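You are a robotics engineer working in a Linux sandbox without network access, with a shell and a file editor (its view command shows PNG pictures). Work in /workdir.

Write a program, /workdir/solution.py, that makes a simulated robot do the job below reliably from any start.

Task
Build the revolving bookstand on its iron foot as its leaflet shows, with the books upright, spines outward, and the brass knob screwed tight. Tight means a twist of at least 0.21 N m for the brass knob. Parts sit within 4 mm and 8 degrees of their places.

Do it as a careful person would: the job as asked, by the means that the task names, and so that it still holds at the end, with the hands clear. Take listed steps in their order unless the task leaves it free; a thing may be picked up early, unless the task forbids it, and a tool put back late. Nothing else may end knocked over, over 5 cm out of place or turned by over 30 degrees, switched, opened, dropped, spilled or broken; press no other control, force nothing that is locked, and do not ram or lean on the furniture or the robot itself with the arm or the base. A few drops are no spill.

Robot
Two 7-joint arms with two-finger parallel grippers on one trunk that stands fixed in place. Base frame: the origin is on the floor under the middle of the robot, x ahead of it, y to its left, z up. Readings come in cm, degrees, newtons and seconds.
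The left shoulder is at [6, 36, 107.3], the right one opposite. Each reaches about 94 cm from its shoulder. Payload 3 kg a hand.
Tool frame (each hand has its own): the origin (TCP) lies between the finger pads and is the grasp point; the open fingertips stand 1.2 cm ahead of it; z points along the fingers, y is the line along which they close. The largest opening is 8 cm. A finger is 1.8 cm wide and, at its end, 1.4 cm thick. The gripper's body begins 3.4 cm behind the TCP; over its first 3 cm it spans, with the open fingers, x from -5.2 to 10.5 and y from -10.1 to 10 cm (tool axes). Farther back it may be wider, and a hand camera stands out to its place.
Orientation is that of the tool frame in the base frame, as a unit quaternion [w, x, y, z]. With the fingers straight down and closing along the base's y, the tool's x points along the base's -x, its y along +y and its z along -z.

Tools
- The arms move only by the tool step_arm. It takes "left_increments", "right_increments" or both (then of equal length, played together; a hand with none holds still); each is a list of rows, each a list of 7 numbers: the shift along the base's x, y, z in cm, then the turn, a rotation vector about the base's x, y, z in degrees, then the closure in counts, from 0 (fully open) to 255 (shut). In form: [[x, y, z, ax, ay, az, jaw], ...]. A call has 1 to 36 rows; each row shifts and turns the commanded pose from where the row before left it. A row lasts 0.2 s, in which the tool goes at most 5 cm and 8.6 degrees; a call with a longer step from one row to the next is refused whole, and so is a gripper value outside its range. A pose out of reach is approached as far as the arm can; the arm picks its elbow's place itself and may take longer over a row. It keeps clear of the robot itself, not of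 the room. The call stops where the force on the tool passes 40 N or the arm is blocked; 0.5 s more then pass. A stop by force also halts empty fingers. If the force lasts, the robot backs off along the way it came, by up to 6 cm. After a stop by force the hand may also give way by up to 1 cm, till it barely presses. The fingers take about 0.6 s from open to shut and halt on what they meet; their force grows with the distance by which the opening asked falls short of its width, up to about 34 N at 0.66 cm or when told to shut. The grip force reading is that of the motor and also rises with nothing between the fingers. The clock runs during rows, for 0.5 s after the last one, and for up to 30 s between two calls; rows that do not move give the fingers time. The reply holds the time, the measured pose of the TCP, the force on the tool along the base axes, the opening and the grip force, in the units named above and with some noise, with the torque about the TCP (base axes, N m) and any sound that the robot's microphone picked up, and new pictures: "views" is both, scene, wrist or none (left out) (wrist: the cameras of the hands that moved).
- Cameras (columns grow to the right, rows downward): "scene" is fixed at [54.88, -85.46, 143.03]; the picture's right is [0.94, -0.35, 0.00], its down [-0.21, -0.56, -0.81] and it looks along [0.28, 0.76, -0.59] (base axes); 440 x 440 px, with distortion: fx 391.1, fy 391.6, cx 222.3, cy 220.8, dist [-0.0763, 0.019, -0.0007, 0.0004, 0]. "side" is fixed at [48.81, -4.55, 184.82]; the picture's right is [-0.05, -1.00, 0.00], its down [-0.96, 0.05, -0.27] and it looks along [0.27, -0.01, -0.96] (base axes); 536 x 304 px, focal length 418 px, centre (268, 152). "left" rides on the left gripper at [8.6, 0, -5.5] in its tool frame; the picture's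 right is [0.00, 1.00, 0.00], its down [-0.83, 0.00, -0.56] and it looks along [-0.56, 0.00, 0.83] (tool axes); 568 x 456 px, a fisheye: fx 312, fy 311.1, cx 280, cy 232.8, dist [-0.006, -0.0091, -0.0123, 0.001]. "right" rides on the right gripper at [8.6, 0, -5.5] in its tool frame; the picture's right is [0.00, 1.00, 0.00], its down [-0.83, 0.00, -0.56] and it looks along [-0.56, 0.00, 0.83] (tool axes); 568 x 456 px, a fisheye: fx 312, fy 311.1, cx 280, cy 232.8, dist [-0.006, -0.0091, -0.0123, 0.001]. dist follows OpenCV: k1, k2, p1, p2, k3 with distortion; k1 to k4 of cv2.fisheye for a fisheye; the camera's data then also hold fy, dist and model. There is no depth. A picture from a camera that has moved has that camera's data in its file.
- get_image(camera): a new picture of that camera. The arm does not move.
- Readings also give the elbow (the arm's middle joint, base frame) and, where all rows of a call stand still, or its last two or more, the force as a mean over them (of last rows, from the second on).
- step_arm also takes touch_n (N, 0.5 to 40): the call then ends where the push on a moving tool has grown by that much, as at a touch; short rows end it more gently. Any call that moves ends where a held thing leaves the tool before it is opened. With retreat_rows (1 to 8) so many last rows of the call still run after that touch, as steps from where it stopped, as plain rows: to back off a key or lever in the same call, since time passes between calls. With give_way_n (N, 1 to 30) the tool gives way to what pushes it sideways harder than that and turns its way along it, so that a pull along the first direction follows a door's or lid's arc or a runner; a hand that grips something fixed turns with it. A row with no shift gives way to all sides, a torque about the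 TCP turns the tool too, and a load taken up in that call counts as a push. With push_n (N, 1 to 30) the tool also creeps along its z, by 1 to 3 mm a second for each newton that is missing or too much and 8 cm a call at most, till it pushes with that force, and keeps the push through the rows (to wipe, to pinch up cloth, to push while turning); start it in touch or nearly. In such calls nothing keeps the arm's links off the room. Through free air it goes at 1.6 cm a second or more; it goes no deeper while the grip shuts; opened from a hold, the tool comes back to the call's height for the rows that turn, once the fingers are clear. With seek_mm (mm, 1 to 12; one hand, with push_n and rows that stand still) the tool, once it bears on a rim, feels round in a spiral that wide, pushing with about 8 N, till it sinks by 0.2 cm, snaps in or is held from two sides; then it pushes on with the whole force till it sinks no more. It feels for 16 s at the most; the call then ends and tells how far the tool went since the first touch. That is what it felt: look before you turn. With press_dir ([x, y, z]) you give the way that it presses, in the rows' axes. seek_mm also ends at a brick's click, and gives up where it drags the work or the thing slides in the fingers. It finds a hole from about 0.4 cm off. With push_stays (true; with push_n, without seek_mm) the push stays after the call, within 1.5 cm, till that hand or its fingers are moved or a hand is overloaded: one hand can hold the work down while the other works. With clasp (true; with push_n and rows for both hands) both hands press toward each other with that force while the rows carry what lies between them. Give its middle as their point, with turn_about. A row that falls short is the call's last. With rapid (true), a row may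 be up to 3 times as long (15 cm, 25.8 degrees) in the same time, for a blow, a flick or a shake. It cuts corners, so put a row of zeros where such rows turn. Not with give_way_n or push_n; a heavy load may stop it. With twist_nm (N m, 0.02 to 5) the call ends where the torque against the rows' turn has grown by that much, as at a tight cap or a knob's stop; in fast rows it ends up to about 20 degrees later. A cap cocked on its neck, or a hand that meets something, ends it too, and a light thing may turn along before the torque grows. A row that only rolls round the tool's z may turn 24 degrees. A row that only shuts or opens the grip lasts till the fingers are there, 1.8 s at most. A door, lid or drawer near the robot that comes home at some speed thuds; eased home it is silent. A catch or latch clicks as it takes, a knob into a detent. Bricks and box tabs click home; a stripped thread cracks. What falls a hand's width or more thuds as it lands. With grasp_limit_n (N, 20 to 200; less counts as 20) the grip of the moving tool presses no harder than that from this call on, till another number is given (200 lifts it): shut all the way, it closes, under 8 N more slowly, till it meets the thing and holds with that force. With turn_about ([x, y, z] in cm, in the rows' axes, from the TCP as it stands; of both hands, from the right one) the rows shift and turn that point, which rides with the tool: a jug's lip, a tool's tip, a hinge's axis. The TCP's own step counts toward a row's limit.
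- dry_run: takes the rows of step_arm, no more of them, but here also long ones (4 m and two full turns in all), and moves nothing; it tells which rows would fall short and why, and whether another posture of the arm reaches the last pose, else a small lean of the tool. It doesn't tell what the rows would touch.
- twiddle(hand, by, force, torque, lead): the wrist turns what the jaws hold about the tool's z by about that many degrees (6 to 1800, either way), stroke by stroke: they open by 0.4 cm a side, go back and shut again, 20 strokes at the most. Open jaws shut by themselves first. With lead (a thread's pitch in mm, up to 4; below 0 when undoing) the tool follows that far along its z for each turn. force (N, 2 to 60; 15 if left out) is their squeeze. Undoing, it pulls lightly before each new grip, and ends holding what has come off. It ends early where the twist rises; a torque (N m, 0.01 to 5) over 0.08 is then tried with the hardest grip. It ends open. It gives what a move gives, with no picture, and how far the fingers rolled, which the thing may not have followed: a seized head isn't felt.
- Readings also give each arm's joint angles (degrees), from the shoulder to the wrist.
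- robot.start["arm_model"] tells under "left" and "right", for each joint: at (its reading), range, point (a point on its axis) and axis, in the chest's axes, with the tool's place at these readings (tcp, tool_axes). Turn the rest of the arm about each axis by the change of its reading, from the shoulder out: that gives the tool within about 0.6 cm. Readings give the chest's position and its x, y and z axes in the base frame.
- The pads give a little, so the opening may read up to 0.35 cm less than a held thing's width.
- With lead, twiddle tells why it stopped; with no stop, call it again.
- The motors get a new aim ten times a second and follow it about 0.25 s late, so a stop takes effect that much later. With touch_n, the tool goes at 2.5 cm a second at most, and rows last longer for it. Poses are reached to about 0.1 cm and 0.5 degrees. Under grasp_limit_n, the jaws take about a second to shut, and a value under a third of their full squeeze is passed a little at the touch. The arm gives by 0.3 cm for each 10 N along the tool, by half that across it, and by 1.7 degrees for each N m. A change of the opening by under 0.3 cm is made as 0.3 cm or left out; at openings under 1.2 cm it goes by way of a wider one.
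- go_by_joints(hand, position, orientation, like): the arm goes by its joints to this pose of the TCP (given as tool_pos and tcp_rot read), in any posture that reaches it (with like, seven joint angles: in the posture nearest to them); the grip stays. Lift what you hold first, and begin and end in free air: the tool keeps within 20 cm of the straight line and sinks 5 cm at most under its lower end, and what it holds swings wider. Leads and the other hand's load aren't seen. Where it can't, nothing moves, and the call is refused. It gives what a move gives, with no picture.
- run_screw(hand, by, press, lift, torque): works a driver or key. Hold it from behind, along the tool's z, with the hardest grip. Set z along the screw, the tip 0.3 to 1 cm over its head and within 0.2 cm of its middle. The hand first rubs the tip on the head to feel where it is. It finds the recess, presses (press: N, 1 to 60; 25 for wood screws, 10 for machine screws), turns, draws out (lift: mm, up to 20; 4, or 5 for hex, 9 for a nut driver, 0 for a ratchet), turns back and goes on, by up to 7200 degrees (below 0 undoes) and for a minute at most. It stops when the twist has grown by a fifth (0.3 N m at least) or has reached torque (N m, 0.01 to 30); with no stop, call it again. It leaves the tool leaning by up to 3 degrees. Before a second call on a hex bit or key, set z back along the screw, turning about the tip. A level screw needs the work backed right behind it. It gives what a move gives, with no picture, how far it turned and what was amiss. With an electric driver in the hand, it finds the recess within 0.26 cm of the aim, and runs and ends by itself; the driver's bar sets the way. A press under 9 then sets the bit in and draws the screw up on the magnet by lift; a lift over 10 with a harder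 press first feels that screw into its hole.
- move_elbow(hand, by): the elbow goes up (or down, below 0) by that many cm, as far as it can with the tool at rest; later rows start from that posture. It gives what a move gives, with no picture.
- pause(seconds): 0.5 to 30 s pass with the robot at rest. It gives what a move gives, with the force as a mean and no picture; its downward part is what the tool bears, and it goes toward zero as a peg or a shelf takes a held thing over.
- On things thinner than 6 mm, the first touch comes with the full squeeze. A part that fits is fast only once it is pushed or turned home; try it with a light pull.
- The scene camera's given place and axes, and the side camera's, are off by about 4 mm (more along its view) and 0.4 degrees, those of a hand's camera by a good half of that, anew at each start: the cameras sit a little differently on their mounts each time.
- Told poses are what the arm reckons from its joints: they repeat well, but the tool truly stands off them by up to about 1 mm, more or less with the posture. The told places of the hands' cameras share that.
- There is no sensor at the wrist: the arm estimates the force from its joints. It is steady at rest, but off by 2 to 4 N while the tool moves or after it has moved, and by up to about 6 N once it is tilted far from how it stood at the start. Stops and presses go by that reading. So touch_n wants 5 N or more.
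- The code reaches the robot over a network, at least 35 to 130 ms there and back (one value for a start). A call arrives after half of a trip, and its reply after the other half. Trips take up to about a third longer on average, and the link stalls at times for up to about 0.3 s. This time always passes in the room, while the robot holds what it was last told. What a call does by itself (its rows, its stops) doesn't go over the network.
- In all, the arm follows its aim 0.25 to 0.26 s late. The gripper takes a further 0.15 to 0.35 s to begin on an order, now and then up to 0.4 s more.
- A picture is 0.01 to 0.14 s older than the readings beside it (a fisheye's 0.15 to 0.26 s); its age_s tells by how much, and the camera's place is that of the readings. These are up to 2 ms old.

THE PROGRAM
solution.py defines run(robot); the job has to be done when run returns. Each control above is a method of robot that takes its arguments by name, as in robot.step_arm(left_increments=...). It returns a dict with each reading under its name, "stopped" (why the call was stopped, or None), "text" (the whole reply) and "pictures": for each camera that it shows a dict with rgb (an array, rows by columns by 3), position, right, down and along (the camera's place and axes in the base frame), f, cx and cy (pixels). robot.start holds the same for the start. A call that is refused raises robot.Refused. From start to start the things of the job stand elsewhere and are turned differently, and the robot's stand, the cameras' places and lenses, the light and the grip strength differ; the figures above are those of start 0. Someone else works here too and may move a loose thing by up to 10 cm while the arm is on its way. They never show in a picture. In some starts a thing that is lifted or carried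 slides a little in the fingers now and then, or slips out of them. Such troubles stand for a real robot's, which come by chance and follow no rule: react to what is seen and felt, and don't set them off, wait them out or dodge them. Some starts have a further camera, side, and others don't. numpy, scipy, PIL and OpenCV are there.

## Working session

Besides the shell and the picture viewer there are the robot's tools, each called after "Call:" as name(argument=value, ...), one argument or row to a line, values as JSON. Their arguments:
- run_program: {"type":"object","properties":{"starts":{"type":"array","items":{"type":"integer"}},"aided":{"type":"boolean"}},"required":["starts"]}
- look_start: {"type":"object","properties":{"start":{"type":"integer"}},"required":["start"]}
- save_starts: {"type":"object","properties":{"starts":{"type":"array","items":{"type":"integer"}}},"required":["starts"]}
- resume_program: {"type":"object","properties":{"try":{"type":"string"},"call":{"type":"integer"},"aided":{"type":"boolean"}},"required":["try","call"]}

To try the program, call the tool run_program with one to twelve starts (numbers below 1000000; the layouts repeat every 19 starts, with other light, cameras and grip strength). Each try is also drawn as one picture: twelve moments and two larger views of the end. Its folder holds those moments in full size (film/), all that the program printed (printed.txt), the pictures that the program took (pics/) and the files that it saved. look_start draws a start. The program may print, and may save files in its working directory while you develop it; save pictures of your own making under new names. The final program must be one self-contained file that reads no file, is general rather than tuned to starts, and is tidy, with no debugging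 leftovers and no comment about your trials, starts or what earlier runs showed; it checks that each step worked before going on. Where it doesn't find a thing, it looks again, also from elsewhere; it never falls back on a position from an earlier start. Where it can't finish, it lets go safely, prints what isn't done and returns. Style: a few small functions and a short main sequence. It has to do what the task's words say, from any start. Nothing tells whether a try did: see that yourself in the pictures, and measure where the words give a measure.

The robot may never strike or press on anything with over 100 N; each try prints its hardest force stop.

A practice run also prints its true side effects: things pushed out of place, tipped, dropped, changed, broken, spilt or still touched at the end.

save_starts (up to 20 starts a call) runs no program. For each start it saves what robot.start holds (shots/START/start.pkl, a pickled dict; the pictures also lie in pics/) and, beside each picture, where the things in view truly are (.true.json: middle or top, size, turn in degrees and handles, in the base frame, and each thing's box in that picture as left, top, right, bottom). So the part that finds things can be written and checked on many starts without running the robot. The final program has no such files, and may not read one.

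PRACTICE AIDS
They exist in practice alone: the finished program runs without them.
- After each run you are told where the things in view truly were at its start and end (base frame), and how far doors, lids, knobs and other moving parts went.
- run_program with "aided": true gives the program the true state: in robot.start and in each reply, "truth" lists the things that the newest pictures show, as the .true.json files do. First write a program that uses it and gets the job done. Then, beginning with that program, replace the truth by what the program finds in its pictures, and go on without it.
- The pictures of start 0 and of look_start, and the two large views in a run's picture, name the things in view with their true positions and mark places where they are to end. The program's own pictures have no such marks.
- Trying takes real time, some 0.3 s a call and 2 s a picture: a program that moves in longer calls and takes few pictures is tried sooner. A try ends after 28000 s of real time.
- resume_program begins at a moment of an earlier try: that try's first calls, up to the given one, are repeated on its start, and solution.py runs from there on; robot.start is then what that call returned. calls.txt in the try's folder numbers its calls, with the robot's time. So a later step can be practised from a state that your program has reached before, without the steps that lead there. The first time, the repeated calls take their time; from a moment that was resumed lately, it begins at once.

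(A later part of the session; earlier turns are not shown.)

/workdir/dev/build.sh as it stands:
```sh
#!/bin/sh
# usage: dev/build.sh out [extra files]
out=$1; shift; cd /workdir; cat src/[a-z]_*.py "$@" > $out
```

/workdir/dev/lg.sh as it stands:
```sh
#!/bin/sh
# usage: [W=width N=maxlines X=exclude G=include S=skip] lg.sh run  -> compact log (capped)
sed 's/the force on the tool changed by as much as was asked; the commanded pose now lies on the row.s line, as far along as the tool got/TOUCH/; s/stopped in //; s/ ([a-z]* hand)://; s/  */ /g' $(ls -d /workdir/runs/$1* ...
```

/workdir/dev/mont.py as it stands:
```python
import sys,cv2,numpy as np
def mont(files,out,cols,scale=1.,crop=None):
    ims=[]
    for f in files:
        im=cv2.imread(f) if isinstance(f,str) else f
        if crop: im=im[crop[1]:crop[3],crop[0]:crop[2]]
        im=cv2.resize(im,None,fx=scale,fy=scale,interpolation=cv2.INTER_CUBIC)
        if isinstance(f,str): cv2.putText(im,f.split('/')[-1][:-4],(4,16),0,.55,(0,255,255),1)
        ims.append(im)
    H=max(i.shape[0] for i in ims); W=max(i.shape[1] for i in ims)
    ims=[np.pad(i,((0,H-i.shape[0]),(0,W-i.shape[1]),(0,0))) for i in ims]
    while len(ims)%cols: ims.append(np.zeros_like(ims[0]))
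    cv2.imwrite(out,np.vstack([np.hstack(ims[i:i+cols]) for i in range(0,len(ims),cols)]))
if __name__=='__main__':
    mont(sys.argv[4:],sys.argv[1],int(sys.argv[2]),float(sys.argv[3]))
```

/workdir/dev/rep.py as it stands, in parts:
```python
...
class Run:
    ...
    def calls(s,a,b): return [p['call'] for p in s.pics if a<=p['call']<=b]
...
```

View /workdir/runs/051_start80/film.png

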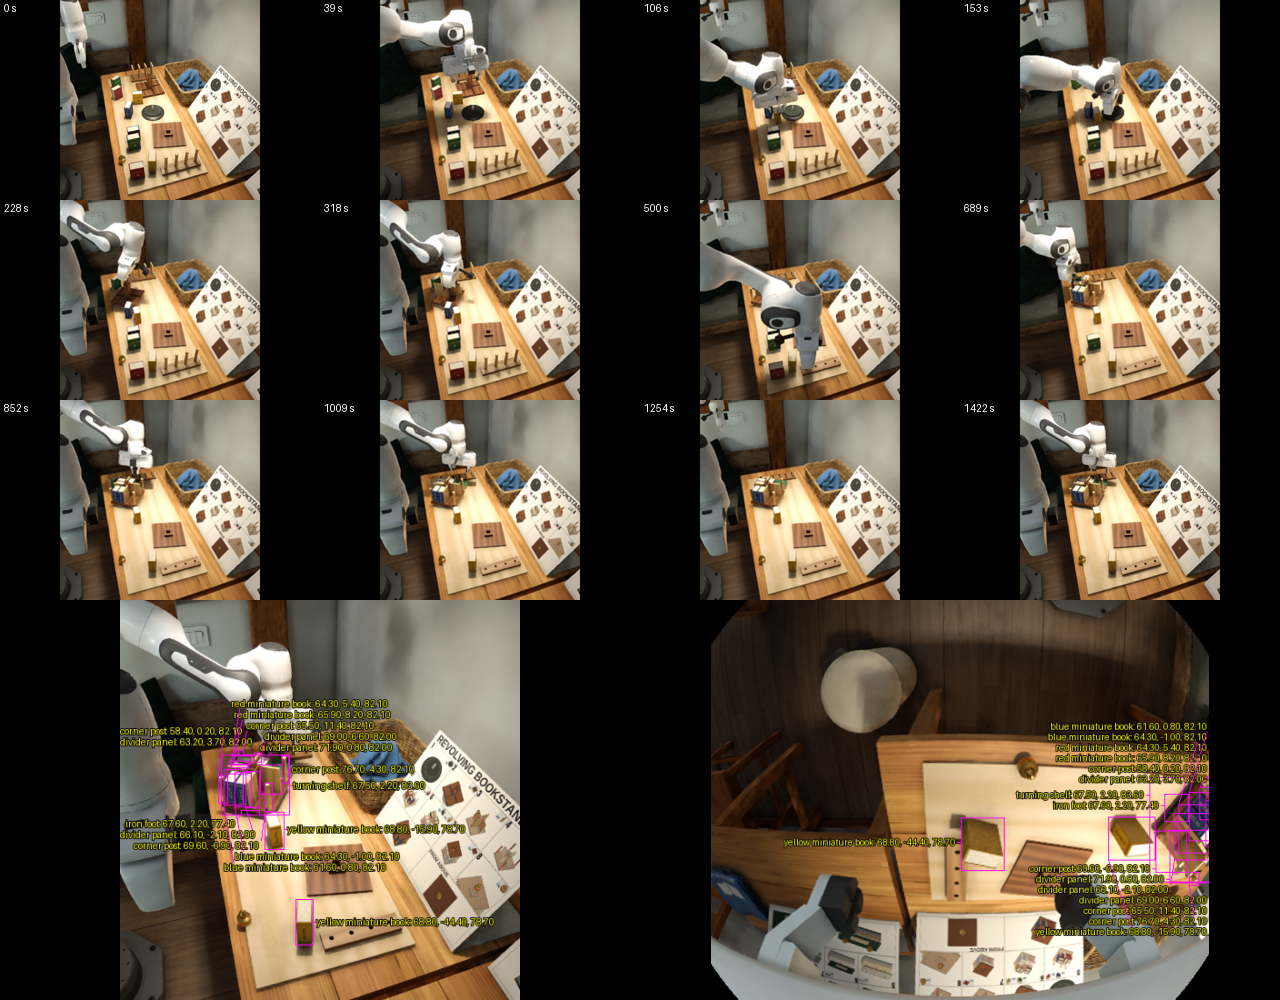

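```bash
cd /workdir && grep -n "c4[89][0-9] \|c5[0-3][0-9] " runs/051_start80/log.txt | cut -c1-220 | tail -22; cat dev/rep.py
```

```text
246: 877 c482    -> confirm green book [66.49 22.94 74.90 y59.9 t0.0] s0.77/50 
247: 877 c482 follow left green book PLACE cost -7.7 [66.49 22.94 74.90 y59.9 t0.0] -> [74.62 5.40 78.32 y57.5 t0.0]
248: 877 c482  pick w3.0
249: 884 c486    -> confirm green book [66.51 22.98 74.90 y59.8 t0.0] s0.87/58 
250: 888 c488   -> pick True o3.00 [67.63 25.16 81.87 y-120.3 t0.3]
251: 890 c490   -> look_at_load s0.83/54 dhold [-0.02 -0.04 -0.   -0.09 -0.05  0.1 ]
252: 892 c491    * l 13 row 9 (left hand): the held thing left the tool [77.67, 12.95, 84.13] F [-0.5, 1.0, -0.4] o 0.0
253: 892 c491  !! follow the green book slipped out of the fingers
254: 892 c491 TROUBLE the green book slipped out of the fingers
255: 892 c491 let_go 
256: 949 c521 recognise 12 views
257: 949 c521  -> recognise True placed 14; weak/tilted: green book [74.42 15.87 76.49 y61.0 t88.5] s0.74/291 
258: 995 c534 recognise 16 views
259: 995 c534  -> recognise True placed 14; weak/tilted: green book [74.43 15.87 76.39 y60.9 t89.7] s0.65/640 
260: 995 c534 TROUBLE no way to take the green book to its place
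261: 995 c534 let_go 
"""replay helpers: R=Run('023'); R.view(call); R.bench(call)"""
from off import *
class Run:
    def __init__(s,name):
        s.dir=(sorted(glob.glob(f'/workdir/keep/{name}*'))+sorted(glob.glob(f'/workdir/runs/{name}*')))[0]; d=pickle.load(open(s.dir+'/state.pkl','rb')); s.snaps,s.pics,s.truths=d['snaps'],d['pics'],d.get('truths')
    def snap(s,call): return [x for x in s.snaps if x['call']<=call][-1]
    def bench(s,call):
        x=s.snap(call); B=Bench(FakeRobot)
        for k,p,c,sup,m in x['parts']:
            q=Part(k,p); q.colour,q.support,q.misfits=c,sup,m.copy(); B.parts.append(q)
            if c: q.shape=BOUND_BOOK
        for a in B.arms:
            d=x['arms'][a.side]; a.mount,a.pose,a.aim,a.opening,a.hold=d['mount'],d['pose'],d['pose'],d['opening'],d['hold']; a.load=None if d['load'] is None else B.parts[d['load']]
        return B
    def view(s,call,B):
        p=next(p for p in s.pics if p['call']==call); a=next(a for a in B.arms if a.side==p['side']); a.pose,a.opening=p['hand']
        F=sorted((f for f in glob.glob(s.dir+'/pics/*.png') if '/000_' not in f and 'scene' not in f),key=lambda f:int(os.path.basename(f).split('_')[0]))
        f=F[len(F)-len(s.pics)+[q['call'] for q in s.pics].index(call)]; assert p['side'] in f
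        return View(loadpic(f),a)
    def offset(s): return 0
    def calls(s,a,b): return [p['call'] for p in s.pics if a<=p['call']<=b]
def tile(ims,cols):
    ims=[i for i in ims if i is not None]; h=max(i.shape[0] for i in ims); w=max(i.shape[1] for i in ims)
    ims=[np.pad(i,((0,h-i.shape[0]),(0,w-i.shape[1]),(0,0))) for i in ims]+[np.zeros((h,w,3),np.uint8)]*(-len(ims)%cols)
    return np.vstack([np.hstack(ims[i:i+cols]) for i in range(0,len(ims),cols)])
if __name__=='__main__':
    R=Run(sys.argv[1]); ims=[]; kinds=sys.argv[2].split(',')
    for c in map(int,sys.argv[3:]):
        B=R.bench(c); v=R.view(c,B); parts=[q for q in B.parts if q.kind in kinds or ('load' in kinds and q is v.arm.load) or ('all' in kinds and q.kind not in('table','mat'))]
        im=overlay(v,parts,B.parts,568,whole=True) if 'zoom' not in kinds else overlay(v,parts,B.parts,500)
        if im is not None: cv2.putText(im,str(c),(5,20),0,.7,(0,255,255),2); ims.append(im)
    cv2.imwrite('/workdir/v/a.png',tile(ims,2 if len(ims)<5 else 3))
```

```bash
cd /workdir/dev && cat kin.py | head -150; cat off.py | head -60
```

```text
"""kinematic harness: python3 dev/kin.py [-v] starts..."""
import sys,traceback
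from off import *
import off
G=off.__dict__
VERB='-v' in sys.argv
class Refused(Exception): pass
class KinRobot:
    Refused=Refused
    def __init__(s,n):
        s.start=pickle.load(open(f'/workdir/shots/{n%19 if not os.path.exists(f"/workdir/shots/{n}") else n}/start.pkl','rb'))
        s.pose={}; s.open={'left':8.,'right':8.}; s.t=0; s.calls=0; s.pics=0; s.hits={}; s.carried=0
        for side in('left','right'): s.pose[side]=Arm(s,side).pose
    def reply(s,stopped=None):
        r={'stopped':stopped,'time':s.t,'text':''}
        for side,p in s.pose.items():
            x,y,z,w=Rotation.from_matrix(p[:3,:3]).as_quat()
            r.update({side+'_tcp_rot':[w,x,y,z],side+'_tool_pos':list(p[:3,3]),side+'_opening':s.open[side],side+'_ft_force':[0,0,0],side+'_ft_torque':[0,0,0],side+'_joint angles':[0]*7,side+'_gripper_force':0})
        return r
    def note(s,key):
        key=(s.doing,)+key; s.hits[key]=s.hits.get(key,0)+1
    def check(s,side):
        arm=next(a for a in s.bench.arms if a.side==side); p=s.pose[side]
        if not arm.reaches(p,0.1) and '-r' in sys.argv and (len(LOG),s.doing)!=getattr(s,'lastr',0): s.lastr=len(LOG),s.doing; print('   ',LOG[-1:],s.doing,side,p[:3,3],'yaw %.0f lean %.0f'%(arm.coordinates(p)[5],180-tilt_of(p)),np.round(arm.posture(p),1))
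        if not arm.reaches(p,0.1) and (arm.posture(p)[1]>14 or '-r' in sys.argv): s.note((side,'unreachable',*[w for w,b in zip(('span','bend','roll'),(arm.posture(p)[0]>71.8,arm.posture(p)[1]<14,not arm.roll_range[0]+8<arm.posture(p)[2]<arm.roll_range[1]-8)) if b]))
        boxes=hand_boxes(s.open[side])
        for q in s.bench.parts:
            if q is arm.load: continue
            if length(q.middle()-p[:3,3])<q.shape.radius+22:
                pts=carry_points(inverse(p)@q.pose,q.shape.sparse)
                if inside(pts,boxes,-0.12 if s.jaw<255 else -0.2).any() and not('push_home' in s.doing and q.kind=='book'): s.note((side,'hand',q.kind))
                if arm.load and length(q.middle()-p[:3,3])<q.shape.radius+14 and 'insert' not in s.doing and 'screw' not in s.doing and 'turn_stand' not in s.doing:
                    pts=carry_points(inverse(q.pose)@p@arm.hold,arm.load.shape.sparse)
                    if inside(pts,q.shape.cores,-0.15).any() and 'rack' not in q.kind and q.kind!='mat': s.note((side,'load',arm.load.kind,q.kind))
        o='left' if side=='right' else 'right'
        if length(s.pose[o][:3,3]-p[:3,3])<35 and inside(carry_points(inverse(s.pose[o])@p,hand_cloud(8.)),hand_boxes(s.open[o]),.6).any(): s.note((side,'other hand'))
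    def step_arm(s,left_increments=None,right_increments=None,**o):
        side,rows=('left',left_increments) if left_increments else ('right',right_increments)
        s.calls+=1; s.t+=.6; assert 1<=len(rows)<=36
        s.doing='>'.join(f.name for f in traceback.extract_stack() if f.name in('pick','carry','insert','screw_on','turn_stand','push_home','slide_in','release','set_down','park','tour','steady_stand','travel'))
        arm=next(a for a in s.bench.arms if a.side==side)
        for r in rows:
            r=np.array(r); roll=abs(r[3:6]@s.pose[side][:3,2])>length(r[3:6])*.9999
            assert length(r[:3])<=5 and length(r[3:6])<=(24 if roll else 8.6),(r,s.doing)
            s.t+=max(.2,length(r[:3])/2.5) if 'touch_n' in o else .2
            if arm.load: s.carried+=max(.2,length(r[:3])/2.5) if 'touch_n' in o else .2
            s.jaw=r[6]; want=8*(1-r[6]/255)
            if r[6]==255 and s.open[side]>want:
                fr=sys._getframe()
                while fr and 'plan' not in fr.f_locals: fr=fr.f_back
                if not arm.load and fr: s.open[side]=float(fr.f_locals['plan'].width)
            else: s.open[side]=want
            s.pose[side]=nudged(s.pose[side],r[:6]); s.check(side)
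        return s.reply()
    def get_image(s,camera): s.pics+=1; s.t+=.1; return {'pictures':{camera:None}}
    def twiddle(s,**k): s.t+=20; s.open[k['hand']]=3.8; return s.reply('the twist at the wrist rose to the torque asked for')
class DView:
    def __init__(s,*a): pass
    def explain(s,*a): pass
def dfit(parts,*a,**k):
    for p in parts: p.support,p.seen=.7,30
def install(n,edit=None):
    def recognise(self,views):
        if not self.parts:
            for kind,pose,colour,mis in pickle.load(open(f'/workdir/dev/lay/{n}.pkl','rb')):
                p=Part(kind,pose); p.colour,p.misfits,p.support=colour,mis,.7; self.parts.append(p)
            if edit: edit(self)
        self.name_bays(); return True
    Bench.recognise=recognise
G.update(View=DView,fit=dfit,read_book=lambda *a:None)
LOG=[]
_follow=G['follow']; _init=Bench.__init__; _push=G['push_home']
def init(self,robot): _init(self,robot); robot.bench=self
Bench.__init__=init
def follow(bench,plan):
    h=plan.pose@plan.grasp
    if not plan.goal.place: MOVES.append((plan.part.pose[:3,3],plan.pose[:3,3]))
    LOG.append('%s%s:%s%s'%(plan.arm.side[0].upper(),plan.part.kind[:3],'ok' if plan.goal.place else 'aside','(%d)'%round(180-tilt_of(h)) if tilt_of(h)<178 else ''))
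    if VERB: print(LOG[-1],'cost %.1f'%plan.cost,plan.part.pose[:3,3],'->',plan.pose[:3,3],'t=%.0f'%bench.robot.t,flush=True)
    if len(LOG)>60 or (len(LOG)>4 and len(set(LOG[-4:]))==1 and 'aside' in LOG[-1]): raise SystemError('loop')
    return _follow(bench,plan)
G['follow']=follow
def draw(b,name):
    im=np.full((50*9,105*9,3),255,np.uint8); px=lambda P:np.int32(np.c_[(45-P[:,1])*9,(100-P[:,0])*9])
    col={'red':(0,0,255),'blue':(255,0,0),'green':(0,160,0),'yellow':(0,190,220)}
    ps=[p for p in b.parts if p.kind!='table']
    if b.occupant(PLACES[0]):
        op=[p for p in BOOK_PLACES if not b.occupant(p)]; ms=room_for(b.one('shelf').pose,op)[1:]
        for m,p in zip(ms,op): m.colour=p.colour
        ps+=ms
    for p in ps:
        h=cv2.convexHull(px(p.cloud()))
        if p.kind=='book': cv2.fillConvexPoly(im,h,col[p.colour]); cv2.circle(im,tuple(px(carry_points(p.pose,np.array([[2.7,0,4]])))[0].tolist()),4,(0,0,0),-1)
        else: cv2.polylines(im,[h],True,col.get(p.colour,(0,0,0)))
    for a in b.arms: cv2.circle(im,tuple(px(a.shoulder[None])[0].tolist()),int(79*9),(170,170,170))
    for a,c in MOVES: cv2.arrowedLine(im,*[tuple(q) for q in px(np.array([a,c])).tolist()],(200,0,200),1,tipLength=.05)
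    cv2.imwrite(f'/workdir/v/k{name}.png',im)
MOVES=[]
def go(n,edit=None):
    MOVES.clear()
    LOG.clear(); install(n,edit); R=KinRobot(n); t0=time.time()
    try: G['run'](R)
    except SystemError as e: print('LOOP')
    except Exception: traceback.print_exc()
    print(n,'cpu %.0f sim %.0f carried %.0f calls %d pics %d site'%(time.time()-t0,R.t,R.carried,R.calls,R.pics),R.bench.one('foot').pose[:2,3],round(yaw_of(R.bench.one('shelf').pose)),' '.join(LOG) if '-l' in sys.argv else 'aside %s'%' '.join(l[:4]+str(sum('ok' in m for m in LOG[:i])) for i,l in enumerate(LOG) if 'aside' in l))
    for k,v in R.hits.items(): print('    HIT',k,v)
    draw(R.bench,n); sys.stdout.flush(); return R
if __name__=='__main__':
    for n in [int(a) for a in sys.argv[1:] if a[0]!='-']: go(n)
"""offline helpers"""
import sys,os,glob,json,pickle,subprocess,time
sys.path.insert(0,'/workdir/dev')
subprocess.run(['/workdir/dev/build.sh','/tmp/lib_%d.py'%os.getpid()]); exec(compile(open('/tmp/lib_%d.py'%os.getpid()).read(),'/tmp/lib_%d.py'%os.getpid(),'exec'))
from cam import loadpic
from mont import mont
np.set_printoptions(precision=2,suppress=True,linewidth=160)
class FakeRobot:
    start=pickle.load(open('/workdir/shots/0/start.pkl','rb'))
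def _camtool():
    p=FakeRobot.start['pictures']['left']; a=Arm(FakeRobot,'left'); return inverse(a.pose)@View(p,a).told
CAMTOOL=_camtool()
def loadviews(files,opening=8,arms=None):
    arms=arms or {s:Arm(FakeRobot,s) for s in('left','right')}; V=[]
    for f in files:
        a=arms['left' if 'left' in os.path.basename(f) else 'right']; p=loadpic(f); a.opening=opening
        v=View(p,a); v.hand=v.told@inverse(CAMTOOL); v.file=f; V.append(v)
    return V,arms
def survey_files(n): return [f for f in sorted(glob.glob(f'/workdir/runs/0[12][90]_start{38+n%19}/pics/*.png')) if '/000_' not in f]
def truth(n):
    T={}
    for f in glob.glob(f'/workdir/shots/{n%19}/pics/*.true.json'):
        t=json.load(open(f)); t=t['things'] if isinstance(t,dict) else t
        for x in t: T[(x['name'],tuple(x['centre']))]=x
    return list(T.values())
def overlay(view,parts,scene=(),size=400,whole=False):
    uv=[view.project(carry_points(parts[i].pose,p)) for i,v,p,t,w in visible_edges(parts,[view],scene)]
    if not uv and not whole: return None
    uv=np.vstack(uv) if uv else np.zeros((0,2))
    if whole: k=size/568; A=np.array([[k,0,0],[0,k,0]]); dim=(size,int(456*k))
    else:
        c=(uv.min(0)+uv.max(0))/2; h=max(25,(uv.max(0)-uv.min(0)).max()/2+10); k=size/2/h; A=np.array([[k,0,size/2-k*c[0]],[0,k,size/2-k*c[1]]]); dim=(size,size)
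    im=cv2.warpAffine((255*(view.rgb[:,:,::-1]/255.)**.75).astype(np.uint8),A,dim,flags=cv2.INTER_CUBIC)
    for u in uv@A[:,:2].T+A[:,2]: cv2.circle(im,(int(u[0]*16),int(u[1]*16)),14,(0,255,0),-1,cv2.LINE_AA,4)
    return im
```

```bash
cd /workdir/dev && python3 -c "
from rep import *
R=Run('051_start80'); print(R.calls(520,535))" && python3 rep.py 051_start80 all 525 528 531 534; cat ../src/b_shapes.py
```

```text
[520, 525, 528, 531, 534]


# ---------------------------------------------------------------- shapes

TABLE, MAT, BASKET, TABLE_BACK = 74.05, 74.9, 84.0, 95.3
ROUND = np.array([(np.cos(a), np.sin(a)) for a in np.radians(np.arange(0, 360, 15))])
SPIRAL = np.array([np.sqrt(index) * ROUND[9 * index % 24] for index in range(14)])
SQUARE = np.array([(1, 1), (-1, 1), (-1, -1), (1, -1)], float)


def patch(xs, ys, zs):
    return np.stack(np.meshgrid(xs, ys, zs), -1).reshape(-1, 3).astype(float)


def box_points(middle, half, spacing):
    """Points all over the faces of a box."""
    grid = patch(*(np.linspace(-h, h, int(2 * h / spacing) + 2) for h in half))
    return middle + grid[(np.abs(grid) >= half).any(1)]


def inside(points, boxes, margin=0.0):
    return (np.abs(points[..., None, :] - boxes[:, 0]) < boxes[:, 1] + margin).all(-1).any(-1)


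class Shape:
    """A part's edges, points on its surface, and boxes inside it that hide what lies behind.

    A body is an outline, scaled by a profile of (size, height) from bottom to top. A line is a further
    edge, with the normals of the faces beside it. The part looks the same after each turn by period."""

    def __init__(self, period, bodies, lines=(), only_lines=False):
        self.period, self.edges, self.cloud, self.cores = period, [], [], []
        for outline, profile in bodies:
            self.add_body(outline, np.array([(0, profile[0][1]), *profile, (0, profile[-1][1])], float))
        if only_lines:
            self.edges.clear()
        for line in lines:
            self.add_edge(*np.array(line, float), True)
        self.points, self.tangents, self.one_face, self.other_face, self.sharp, self.weights = (
            np.array(column) for column in zip(*self.edges))
        self.cloud, self.cores = np.vstack(self.cloud), np.array(self.cores)
        self.height, self.radius = self.cloud[:, 2].max(), length(self.cloud - self.cloud.mean(0)).max()
        self.sparse = self.cloud[np.unique(np.round(self.cloud / 0.6), axis=0, return_index=True)[1]]
        self.inner = np.vstack([middle + patch(*(np.linspace(-h, h, int(4 * h) + 4)[1:-1] for h in half))
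                                for middle, half in self.cores])
        self.flips = np.array([np.eye(4), turn(z=180), *(shift(z=self.height) @ [turn(x=180), turn(y=180)])])

    def add_edge(self, start, end, one_face, other_face, sharp=False):
        span = length(end - start)
        count = int(np.ceil(span / 0.6))
        for share in (np.arange(count) + 0.5) / max(count, 1):
            self.edges.append((start + share * (end - start), unit(end - start), one_face, other_face,
                               sharp or one_face @ other_face < 0.6, span / count))

    def add_body(self, outline, profile):
        mesh = np.array([np.c_[size * outline, np.full(len(outline), z)] for size, z in profile])
        ahead = np.roll(mesh, -1, 1)
        faces = unit(np.cross(ahead[1:] - mesh[:-1], mesh[1:] - ahead[:-1]))
        for i, k in np.ndindex(faces.shape[:2]):
            if i:
                self.add_edge(mesh[i, k], ahead[i, k], faces[i - 1, k], faces[i, k])
            if profile[i + 1, 1] > profile[i, 1]:
                self.add_edge(mesh[i, k], mesh[i + 1, k], faces[i, k - 1], faces[i, k])
            quad = np.array([[mesh[i, k], ahead[i, k]], [mesh[i + 1, k], ahead[i + 1, k]]])
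            across, along = (int(length(np.diff(quad, axis=axis)).max() / 0.22) + 2 for axis in (1, 0))
            self.cloud.append(np.linspace(*np.linspace(quad[:, 0], quad[:, 1], across, axis=1), along).reshape(-1, 3))
        inner = outline.max(0) * (1 if len(outline) == 4 else 0.68)
        for (size, low), (next_size, high) in zip(profile, profile[1:]):
            if high > low + 0.3:
                self.cores.append([(0, 0, (low + high) / 2), (*inner * min(size, next_size), (high - low) / 2)])

    def outline(self, pose, eye):
        """Points, tangents and lengths of the edges that face the eye."""
        sight = carry_points(inverse(pose), eye[None]) - self.points
        one, other = dot(self.one_face, sight) > 0, dot(self.other_face, sight) > 0
        shown = np.where(self.sharp, one | other, one != other)
        return carry_points(pose, self.points[shown]), self.tangents[shown] @ pose[:3, :3].T, self.weights[shown]

    def resting(self, rotation, floor=MAT):
        return shift(z=floor - (self.cloud @ rotation[2, :3]).min()) @ rotation


def rim(outline, height):
    """The lines round a hole."""
    corners = np.c_[outline, np.full(len(outline), height)]
    return [(start, end, UP, UP) for start, end in zip(corners, np.roll(corners, -1, 0))]


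def slab(width, thickness, height, *lines):
    return Shape(180, [(SQUARE * [width / 2, thickness / 2], [(1, 0), (1, height)])], *lines)


QUARTERS, RACK = spins(90), (-6.45, -2.15, 2.15, 6.45)
SOCKETS = [line for quarter in QUARTERS for outline in (SQUARE * [2.85, 0.44] + [4.5, 1.1], ROUND * 0.41 + 6.6)
           for line in rim(outline @ quarter[:2, :2].T, 1.38)]
SHAPES = {
    "table": Shape(180, [(SQUARE, [(1, -1), (1, 0)])], rim(SQUARE * [21, 48.5], 0)),
    "mat": slab(32.8, 81.9, MAT - TABLE),
    "divider rack": slab(16.9, 7.6, 1.25, [line for x in RACK for line in rim(SQUARE * [0.48, 2.9] + [x, 0], 1.25)]),
    "post rack": slab(16.9, 4, 1.33, [line for x in RACK for line in rim(ROUND * 0.46 + [x, 0], 1.33)]),
    "shelf": Shape(90, [(SQUARE, [(7.48, 0), (7.48, 1.38), (1.48, 1.38), (1.48, 10), (0.88, 10), (0.88, 11.75), (0.74, 12)]),
                        (ROUND, [(0.38, 12), (0.38, 13.35)])], SOCKETS),
    "top": Shape(90, [(SQUARE, [(7.48, 0), (7.48, 0.78), (1.98, 0.78), (1.98, 2.16)])], rim(SQUARE * 0.95, 2.16)),
    "foot": Shape(0, [(ROUND, [(6.18, 0), (6.18, 0.5), (4.53, 1.75), (4.53, 2), (0.58, 2), (0.58, 4.85), (0.4, 5.08)])]),
    "stand": slab(16.8, 16.8, 10.8),
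    "mouth": slab(7.8, 5.6, 1),
    "book": slab(5.45, 2.95, 7.6),
    "divider": slab(5.55, 0.78, 9.46),
    "post": Shape(0, [(ROUND, [(0.3, 0), (0.39, 0.1), (0.39, 0.9), (0.64, 0.9), (0.64, 1.8), (0.51, 2.1), (0.62, 4.6),
                               (0.52, 8.15), (0.64, 8.45), (0.64, 9.4)])]),
    "knob": Shape(0, [(ROUND, [(1.49, 0), (1.49, 1.4), (0.65, 1.69), (0.58, 2.16), (0.85, 2.74), (0.71, 3.1), (0.16, 3.56)])]),
}


def hand_boxes(opening):
    """The hand as boxes (middle, half size) in its tool frame."""
    boxes = [[(0, 0, -7), (2.1, 10.3, 3.6)], [(-3.7, 0, -6.7), (1.6, 2, 2.1)], [(8.95, 0, -6.9), (1.75, 1.3, 1.95)],
             [(0, 0, -15), (4.6, 4.6, 4.5)]]
    for side in (1, -1):
        for out, z, half in ((0.75, 0.2, (0.9, 0.75, 1.02)), (1.4, -1.4, (1, 0.8, 0.6)), (1.75, -2.7, (1.1, 0.95, 0.7))):
            boxes.append([(0, side * (opening / 2 + out), z), half])
    return np.array(boxes)


class Part:
    def __init__(self, kind, pose):
        self.kind, self.shape, self.pose, self.colour = kind, SHAPES[kind], pose, None
        self.support, self.seen, self.misfits = 0.0, 0.0, np.zeros((4, 4))

    def __str__(self):
        return f"{self.colour} {self.kind}" if self.colour else self.kind

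    def twin(self, pose=None):
        twin = Part(self.kind, self.pose if pose is None else pose)
        twin.shape = self.shape
        return twin

    def middle(self):
        return self.pose[:3, 3] + self.pose[:3, 2] * self.shape.height / 2

    def cloud(self):
        return carry_points(self.pose, self.shape.cloud)

    def overlaps(self, other):
        """Whether the two would be inside each other."""
        small, large = sorted((self, other), key=lambda part: len(part.shape.inner))
        points = carry_points(inverse(large.pose) @ small.pose, small.shape.inner)
        return inside(points, large.shape.cores, 0.4 * (small.kind == large.kind == "post")).mean() > 0.25

    def is_at(self, pose, distance, angle):
        """Whether the part has this pose, or one that looks the same."""
        if length(self.middle() - pose[:3, 3] - pose[:3, 2] * self.shape.height / 2) > distance:
            return False
        turns = inverse(pose) @ self.pose @ symmetries(self.kind)
        return ((tilt_of(turns) < angle) & (np.abs(yaw_of(turns)) < (angle if self.shape.period else 180))).any()


@functools.cache
def symmetries(kind):
    """The changes of a part's pose that make no difference."""
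    shape = SHAPES[kind]
    if kind in ("book", "divider"):
        return shape.flips[:1 if kind == "book" else 4]
    return spins(shape.period or 15)
```

View /workdir/v/a.png

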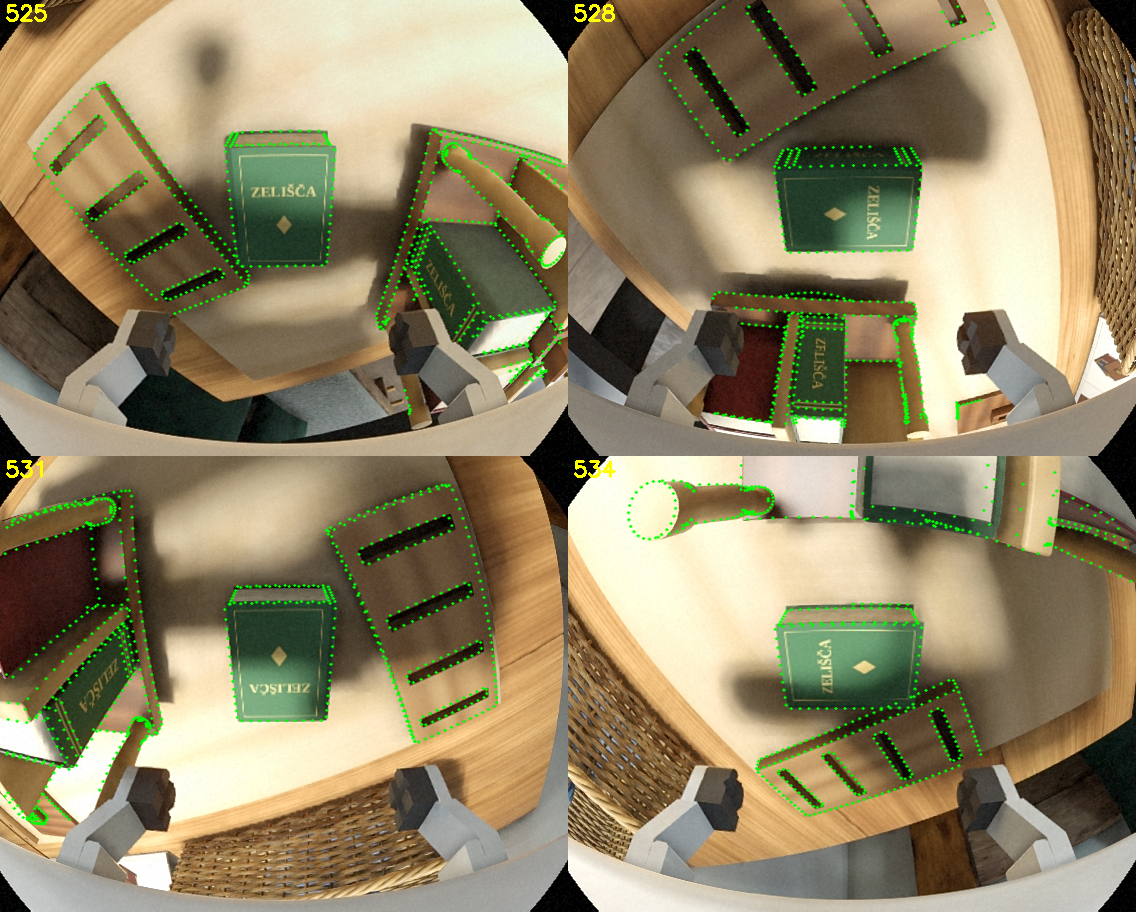

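```bash
cd /workdir && W=210 N=60 G="c1[45][0-9] |c19[0-9] |c2[0-9][0-9] |c3[0-5][0-9] " sh dev/lg.sh 051_start81 | tail -52
```

```text
 293 c146 -> confirm divider [78.29 28.38 75.10 y89.5 t0.0] s0.75/29 T[-0.01 -0.02 0.03]
 301 c151 * l 34 row 10 the held thing left the tool [76.29, 19.67, 86.61] F [-1.2, -1.0, 0.0] o 0.0
 301 c151 !! follow the divider slipped out of the fingers
 301 c151 TROUBLE the divider slipped out of the fingers
 301 c151 let_go 
 314 c156 * go_by_joints {'hand': 'left', 'position': [47.96, 47.98, 105.72], 'orientation': [0.000999997500009375, -0.00199999500001875, 0.9999975000093749, 0.0], 'like': [-16, -18, 0, 140, 0, 58, -16]} None [
 396 c195 recognise 16 views
 396 c195 -> recognise True placed 2; weak/tilted: divider [79.46 23.61 76.53 y44.6 t83.3] s0.59/500 T[-0.08 -0.04 -0.12]
 396 c195 follow left divider PLACE cost -12.2 [74.02 28.33 75.10 y89.6 t0.0] -> [73.51 -4.35 77.29 y150.5 t0.0]
 409 c199 -> confirm divider [73.99 28.38 75.10 y89.5 t0.0] s0.83/29 T[-0.01 -0.02 0.03]
 425 c206 insert 
 425 c207 -> sight shelf [69.08 -3.13 76.90 y150.3 t0.0] s0.84/95 T[-0.02 -0.02 -0.03] | rel [1.17 0.02 1.77 y-179.5 t0.7]
 427 c209 -> sight shelf [69.09 -3.12 76.89 y150.3 t0.1] s0.82/99 T[-0.01 -0.02 -0.03] | rel [0.08 -0.01 1.44 y-179.9 t0.5]
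 432 c215 -> height_over 0.13
 435 c218 -> check divider [73.51 -4.39 77.29 y-29.8 t0.1] s0.90/25 T[-0.09 0.01 -0.08]
 435 c218 follow left divider ASIDE cost 4.0 [86.87 28.29 75.10 y89.1 t0.0] -> [73.00 20.00 74.90 y-0.0 t0.0]
 443 c222 -> confirm divider [86.91 28.31 75.10 y89.6 t0.0] s0.86/29 T[0.01 0.01 0.03]
 458 c228 set_down 
 463 c234 -> confirm divider [72.96 19.94 74.90 y-0.3 t0.0] s0.81/37 T[-0.04 -0.06 0.03]
 463 c234 follow left divider PLACE cost -9.2 [72.96 19.94 74.90 y-0.3 t0.0] -> [64.65 -1.85 77.30 y-29.8 t0.1]
 470 c238 -> confirm divider [73.01 20.06 74.90 y-0.1 t0.0] s0.77/32 T[0.01 0.06 0.03]
 481 c244 insert 
 481 c245 -> sight shelf [69.17 -3.09 76.89 y150.3 t0.1] s0.80/103 T[-0.03 0.01 -0.03] | rel [1.27 -0.03 1.77 y179.9 t0.2]
 482 c247 -> sight shelf [69.18 -3.13 76.89 y150.3 t0.1] s0.84/107 T[-0.01 -0.03 -0.03] | rel [0.00 -0.01 1.33 y-180.0 t0.3]
 488 c253 -> height_over 0.17
 491 c256 -> check divider [64.75 -1.82 77.29 y150.3 t0.1] s0.90/25 T[0.05 0.09 0.02]
 491 c256 follow left divider ASIDE cost 11.9 [79.46 23.61 76.53 y44.6 t83.3] -> [79.50 18.25 84.36 y-0.0 t0.0]
 503 c260 -> confirm divider [79.44 23.59 76.53 y44.7 t83.3] s0.65/30 T[-0.09 -0.05 -0.12]
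 517 c266 set_down 
 522 c272 -> confirm divider [79.55 18.36 84.36 y-3.5 t0.0] s0.80/30 T[ 0.05 -0.04 0.03]
 522 c272 follow left divider PLACE cost -7.7 [79.55 18.36 84.36 y-3.5 t0.0] -> [70.45 1.35 86.75 y60.3 t0.1]
 539 c277 -> confirm divider [79.43 18.42 84.36 y-0.6 t0.0] s0.70/47 T[-0.07 0.02 0.03]
 550 c283 insert 
 550 c284 -> sight shelf [69.16 -3.16 76.89 y150.3 t0.1] s0.79/84 T[-0.04 -0.05 -0.03] | rel [1.18 -0.00 11.22 y0.2 t0.1]
 552 c285 * l 2 row 1 TOUCH [70.83, 1.94, 87.7] F [0.1, -1.7, 1.7] o 0.71
 552 c285 !! insert the left hand didn't get through (row 1 TOUCH)
 552 c285 TROUBLE the left hand didn't get through (row 1 TOUCH)
 552 c285 let_go 
 618 c321 recognise 12 views
 618 c321 -> recognise True placed 4; weak/tilted: 
 662 c332 * go_by_joints {'hand': 'left', 'position': [47.85, 47.97, 105.69], 'orientation': [0.003999958000661489, 0.0009999895001653722, 0.9999895001653721, -0.0019999790003307444], 'like': [-16, -18, 0, 140,
 672 c338 recognise 16 views
 672 c338 -> recognise True placed 4; weak/tilted: 
 672 c338 follow left divider PLACE cost -6.5 [79.58 18.37 84.36 y-1.0 t0.2] -> [70.39 1.32 86.76 y-119.7 t0.1]
 687 c342 -> confirm divider [79.57 18.42 84.36 y-0.7 t0.2] s0.87/32 T[-0.01 0.03 0.03]
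 699 c348 insert 
 699 c349 -> sight shelf [69.14 -3.15 76.90 y150.2 t0.1] s0.81/84 T[-0.05 -0.05 -0.02] | rel [1.26 0.00 11.32 y-179.3 t0.5]
 700 c350 * l 2 row 1 TOUCH [70.81, 2.08, 87.93] F [-1.4, -0.3, -1.9] o 0.71
 700 c350 !! insert the left hand didn't get through (row 1 TOUCH)
 700 c350 TROUBLE the left hand didn't get through (row 1 TOUCH)
 700 c350 let_go 
 710 c355 * l 7 row 6 TOUCH [79.58, 18.34, 85.17] F [-1.3, 0.1, 1.8] o 0.69
```

```bash
cd /workdir && W=190 N=80 G="c13[5-9] |c1[4-9][0-9] |c[234][0-9][0-9] " X="look_at_load|steer|pick w|go_by|let_go|recognise [0-9]|!!" sh dev/lg.sh 051_start82 | tail -42; cd dev;  python3 -c "
from rep import *
R=Run('051_start82'); print(R.calls(168,186),R.calls(300,310),R.calls(425,460))"
```

```text
 273 c137 TROUBLE the divider slipped out of the fingers
 331 c168 -> recognise True placed 3; weak/tilted: divider [68.72 16.81 76.19 y169.3 t71.3] s0.64/308 T[-0.01 -0.1 0.01]
 385 c181 -> recognise True placed 3; weak/tilted: divider [68.75 16.79 76.14 y169.2 t70.9] s0.69/451 T[ 0.01 -0.11 -0.01]
 385 c181 follow left divider ASIDE cost 16.1 [68.75 16.79 76.14 y169.2 t70.9] -> [71.75 17.25 74.90 y180.0 t0.0]
 402 c185 TROUBLE the divider isn't where it was expected
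 407 c188 * l 6 row 3 (row 3: the arm is stretched; short by 2.9 cm and 0.0 degrees) [72.5, 7.67, 91.66] F [0.6, 1.0, 1.1] o 6.86
 460 c215 -> recognise True placed 3; weak/tilted: divider [77.04 22.17 75.22 y13.1 t89.6] s0.63/314 T[ 0.11 -0.06 -0.05]
 500 c228 -> recognise True placed 3; weak/tilted: divider [76.95 22.16 75.27 y12.4 t89.8] s0.61/567 T[ 0.04 -0.07 -0.01]
 500 c228 follow left divider ASIDE cost 3.2 [88.17 33.95 75.05 y88.7 t0.8] -> [82.50 26.00 74.90 y120.0 t0.0]
 516 c232 -> confirm divider [88.39 33.96 75.05 y90.6 t0.8] s0.71/29 T[ 0.35 -0.08 -0.02]
 521 c234 -> pick True o5.59 [88.30 33.84 83.60 y0.1 t15.7]
 527 c238 set_down 
 532 c244 TROUBLE the divider isn't where it was expected
 591 c275 -> recognise True placed 3; weak/tilted: divider [77.02 22.12 75.26 y12.9 t89.6] s0.65/363 T[ 0.11 -0.1 -0.01]; divider [82.82 25.73 75.69 y131.7 t83.3] s0.65/161 T[ 0.03 -0.13 -0.
 656 c303 -> recognise True placed 3; weak/tilted: divider [82.82 25.76 75.76 y132.1 t83.4] s0.64/472 T[ 0.02 -0.08 0. ]; divider [76.97 22.17 75.26 y12.3 t89.9] s0.62/673 T[ 0.06 -0.06 -0.0
 656 c303 follow left divider ASIDE cost 12.6 [82.82 25.76 75.76 y132.1 t83.4] -> [82.50 26.00 84.36 y-0.0 t0.0]
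 680 c307 -> confirm divider [82.82 25.68 75.76 y132.3 t83.4] s0.80/30 T[ 0.02 -0.15 0. ]
 682 c308 * l 4 row 3 the arm was blocked [85.81, 27.19, 78.56] F [1.4, 3.4, 1.5] o 6.89
 682 c308 TROUBLE the fingers met something on their way to the divider
 744 c339 -> recognise True placed 3; weak/tilted: divider [82.84 25.72 75.66 y131.3 t83.4] s0.66/167 T[ 0.04 -0.12 -0.1 ]; divider [77.04 22.15 75.21 y13.1 t89.5] s0.63/324 T[ 0.11 -0.08 -0
 801 c367 -> recognise True placed 3; weak/tilted: divider [76.97 22.17 75.26 y12.5 t90.0] s0.62/671 T[ 0.06 -0.05 -0.04]; divider [82.82 25.75 75.79 y132.2 t83.5] s0.64/475 T[ 0.02 -0.08 0.
 801 c367 follow left divider ASIDE cost 15.2 [82.82 25.75 75.79 y132.2 t83.5] -> [82.50 26.00 84.36 y-0.0 t0.0]
 824 c371 -> confirm divider [82.83 25.69 75.78 y132.4 t83.5] s0.69/30 T[ 0.02 -0.14 0.02]
 826 c372 * l 5 row 4 the arm was blocked (forearm on something outside) [86.01, 26.8, 79.69] F [-0.3, 4.7, 1.3] o 6.89
 826 c372 TROUBLE the fingers met something on their way to the divider
 884 c402 -> recognise True placed 3; weak/tilted: divider [77.04 22.15 75.24 y13.1 t89.7] s0.64/329 T[ 0.12 -0.08 -0.03]; divider [82.85 25.74 75.67 y132.1 t82.9] s0.62/160 T[ 0.04 -0.1 -0.
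 958 c432 -> recognise True placed 3; weak/tilted: divider [82.82 25.75 75.75 y132.1 t83.3] s0.66/473 T[ 0.02 -0.09 0. ]; divider [76.98 22.16 75.25 y12.5 t89.9] s0.63/661 T[ 0.06 -0.06 -0.0
 958 c432 follow left divider ASIDE cost 14.2 [76.98 22.16 75.25 y12.5 t89.9] -> [81.00 17.75 84.36 y30.0 t0.0]
 978 c436 -> confirm divider [77.01 22.07 75.25 y12.5 t89.9] s0.74/37 T[ 0.1 -0.16 -0.04]
 983 c438 -> pick True o5.51 [78.05 17.41 76.57 y-78.0 t30.0]
 993 c442 set_down 
 996 c445 * l 5 row 5 TOUCH [80.37, 18.87, 79.98] F [0.8, 1.5, -0.7] o 5.51
 998 c448 -> confirm divider [80.93 17.78 84.36 y30.8 t0.0] s0.76/37 T[ 0.03 -0.03 -0.07]
 998 c448 follow left divider PLACE cost -2.3 [80.93 17.78 84.36 y30.8 t0.0] -> [64.35 2.86 86.73 y-39.1 t0.1]
1006 c452 -> confirm divider [81.01 17.84 84.36 y30.4 t0.0] s0.86/32 T[0.12 0.04 0.03]
1011 c454 -> pick True o0.73 [80.92 17.83 84.37 y30.1 t14.7]
1018 c458 insert 
1018 c459 -> sight shelf [68.59 0.88 76.87 y-39.1 t0.1] s0.86/104 T[ 0.08 -0.02 -0.05] | rel [1.30 -0.00 11.31 y179.9 t0.5]
1019 c460 * l 2 row 1 TOUCH [63.57, 3.39, 87.69] F [2.9, 1.0, 1.4] o 0.73
1019 c460 TROUBLE the left hand didn't get through (row 1 TOUCH)
1019 c460 STOPPED at trouble
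1019 c460 END cpu 169 pics 150
[172, 175, 178, 181, 185] [300, 303, 307] [426, 429, 432, 436, 440, 443, 448, 452, 456, 459]
```

```bash
cd /workdir/dev && python3 rep.py 051_start82 all 175 185 232 239 244 307
```

```text
(no output)
```

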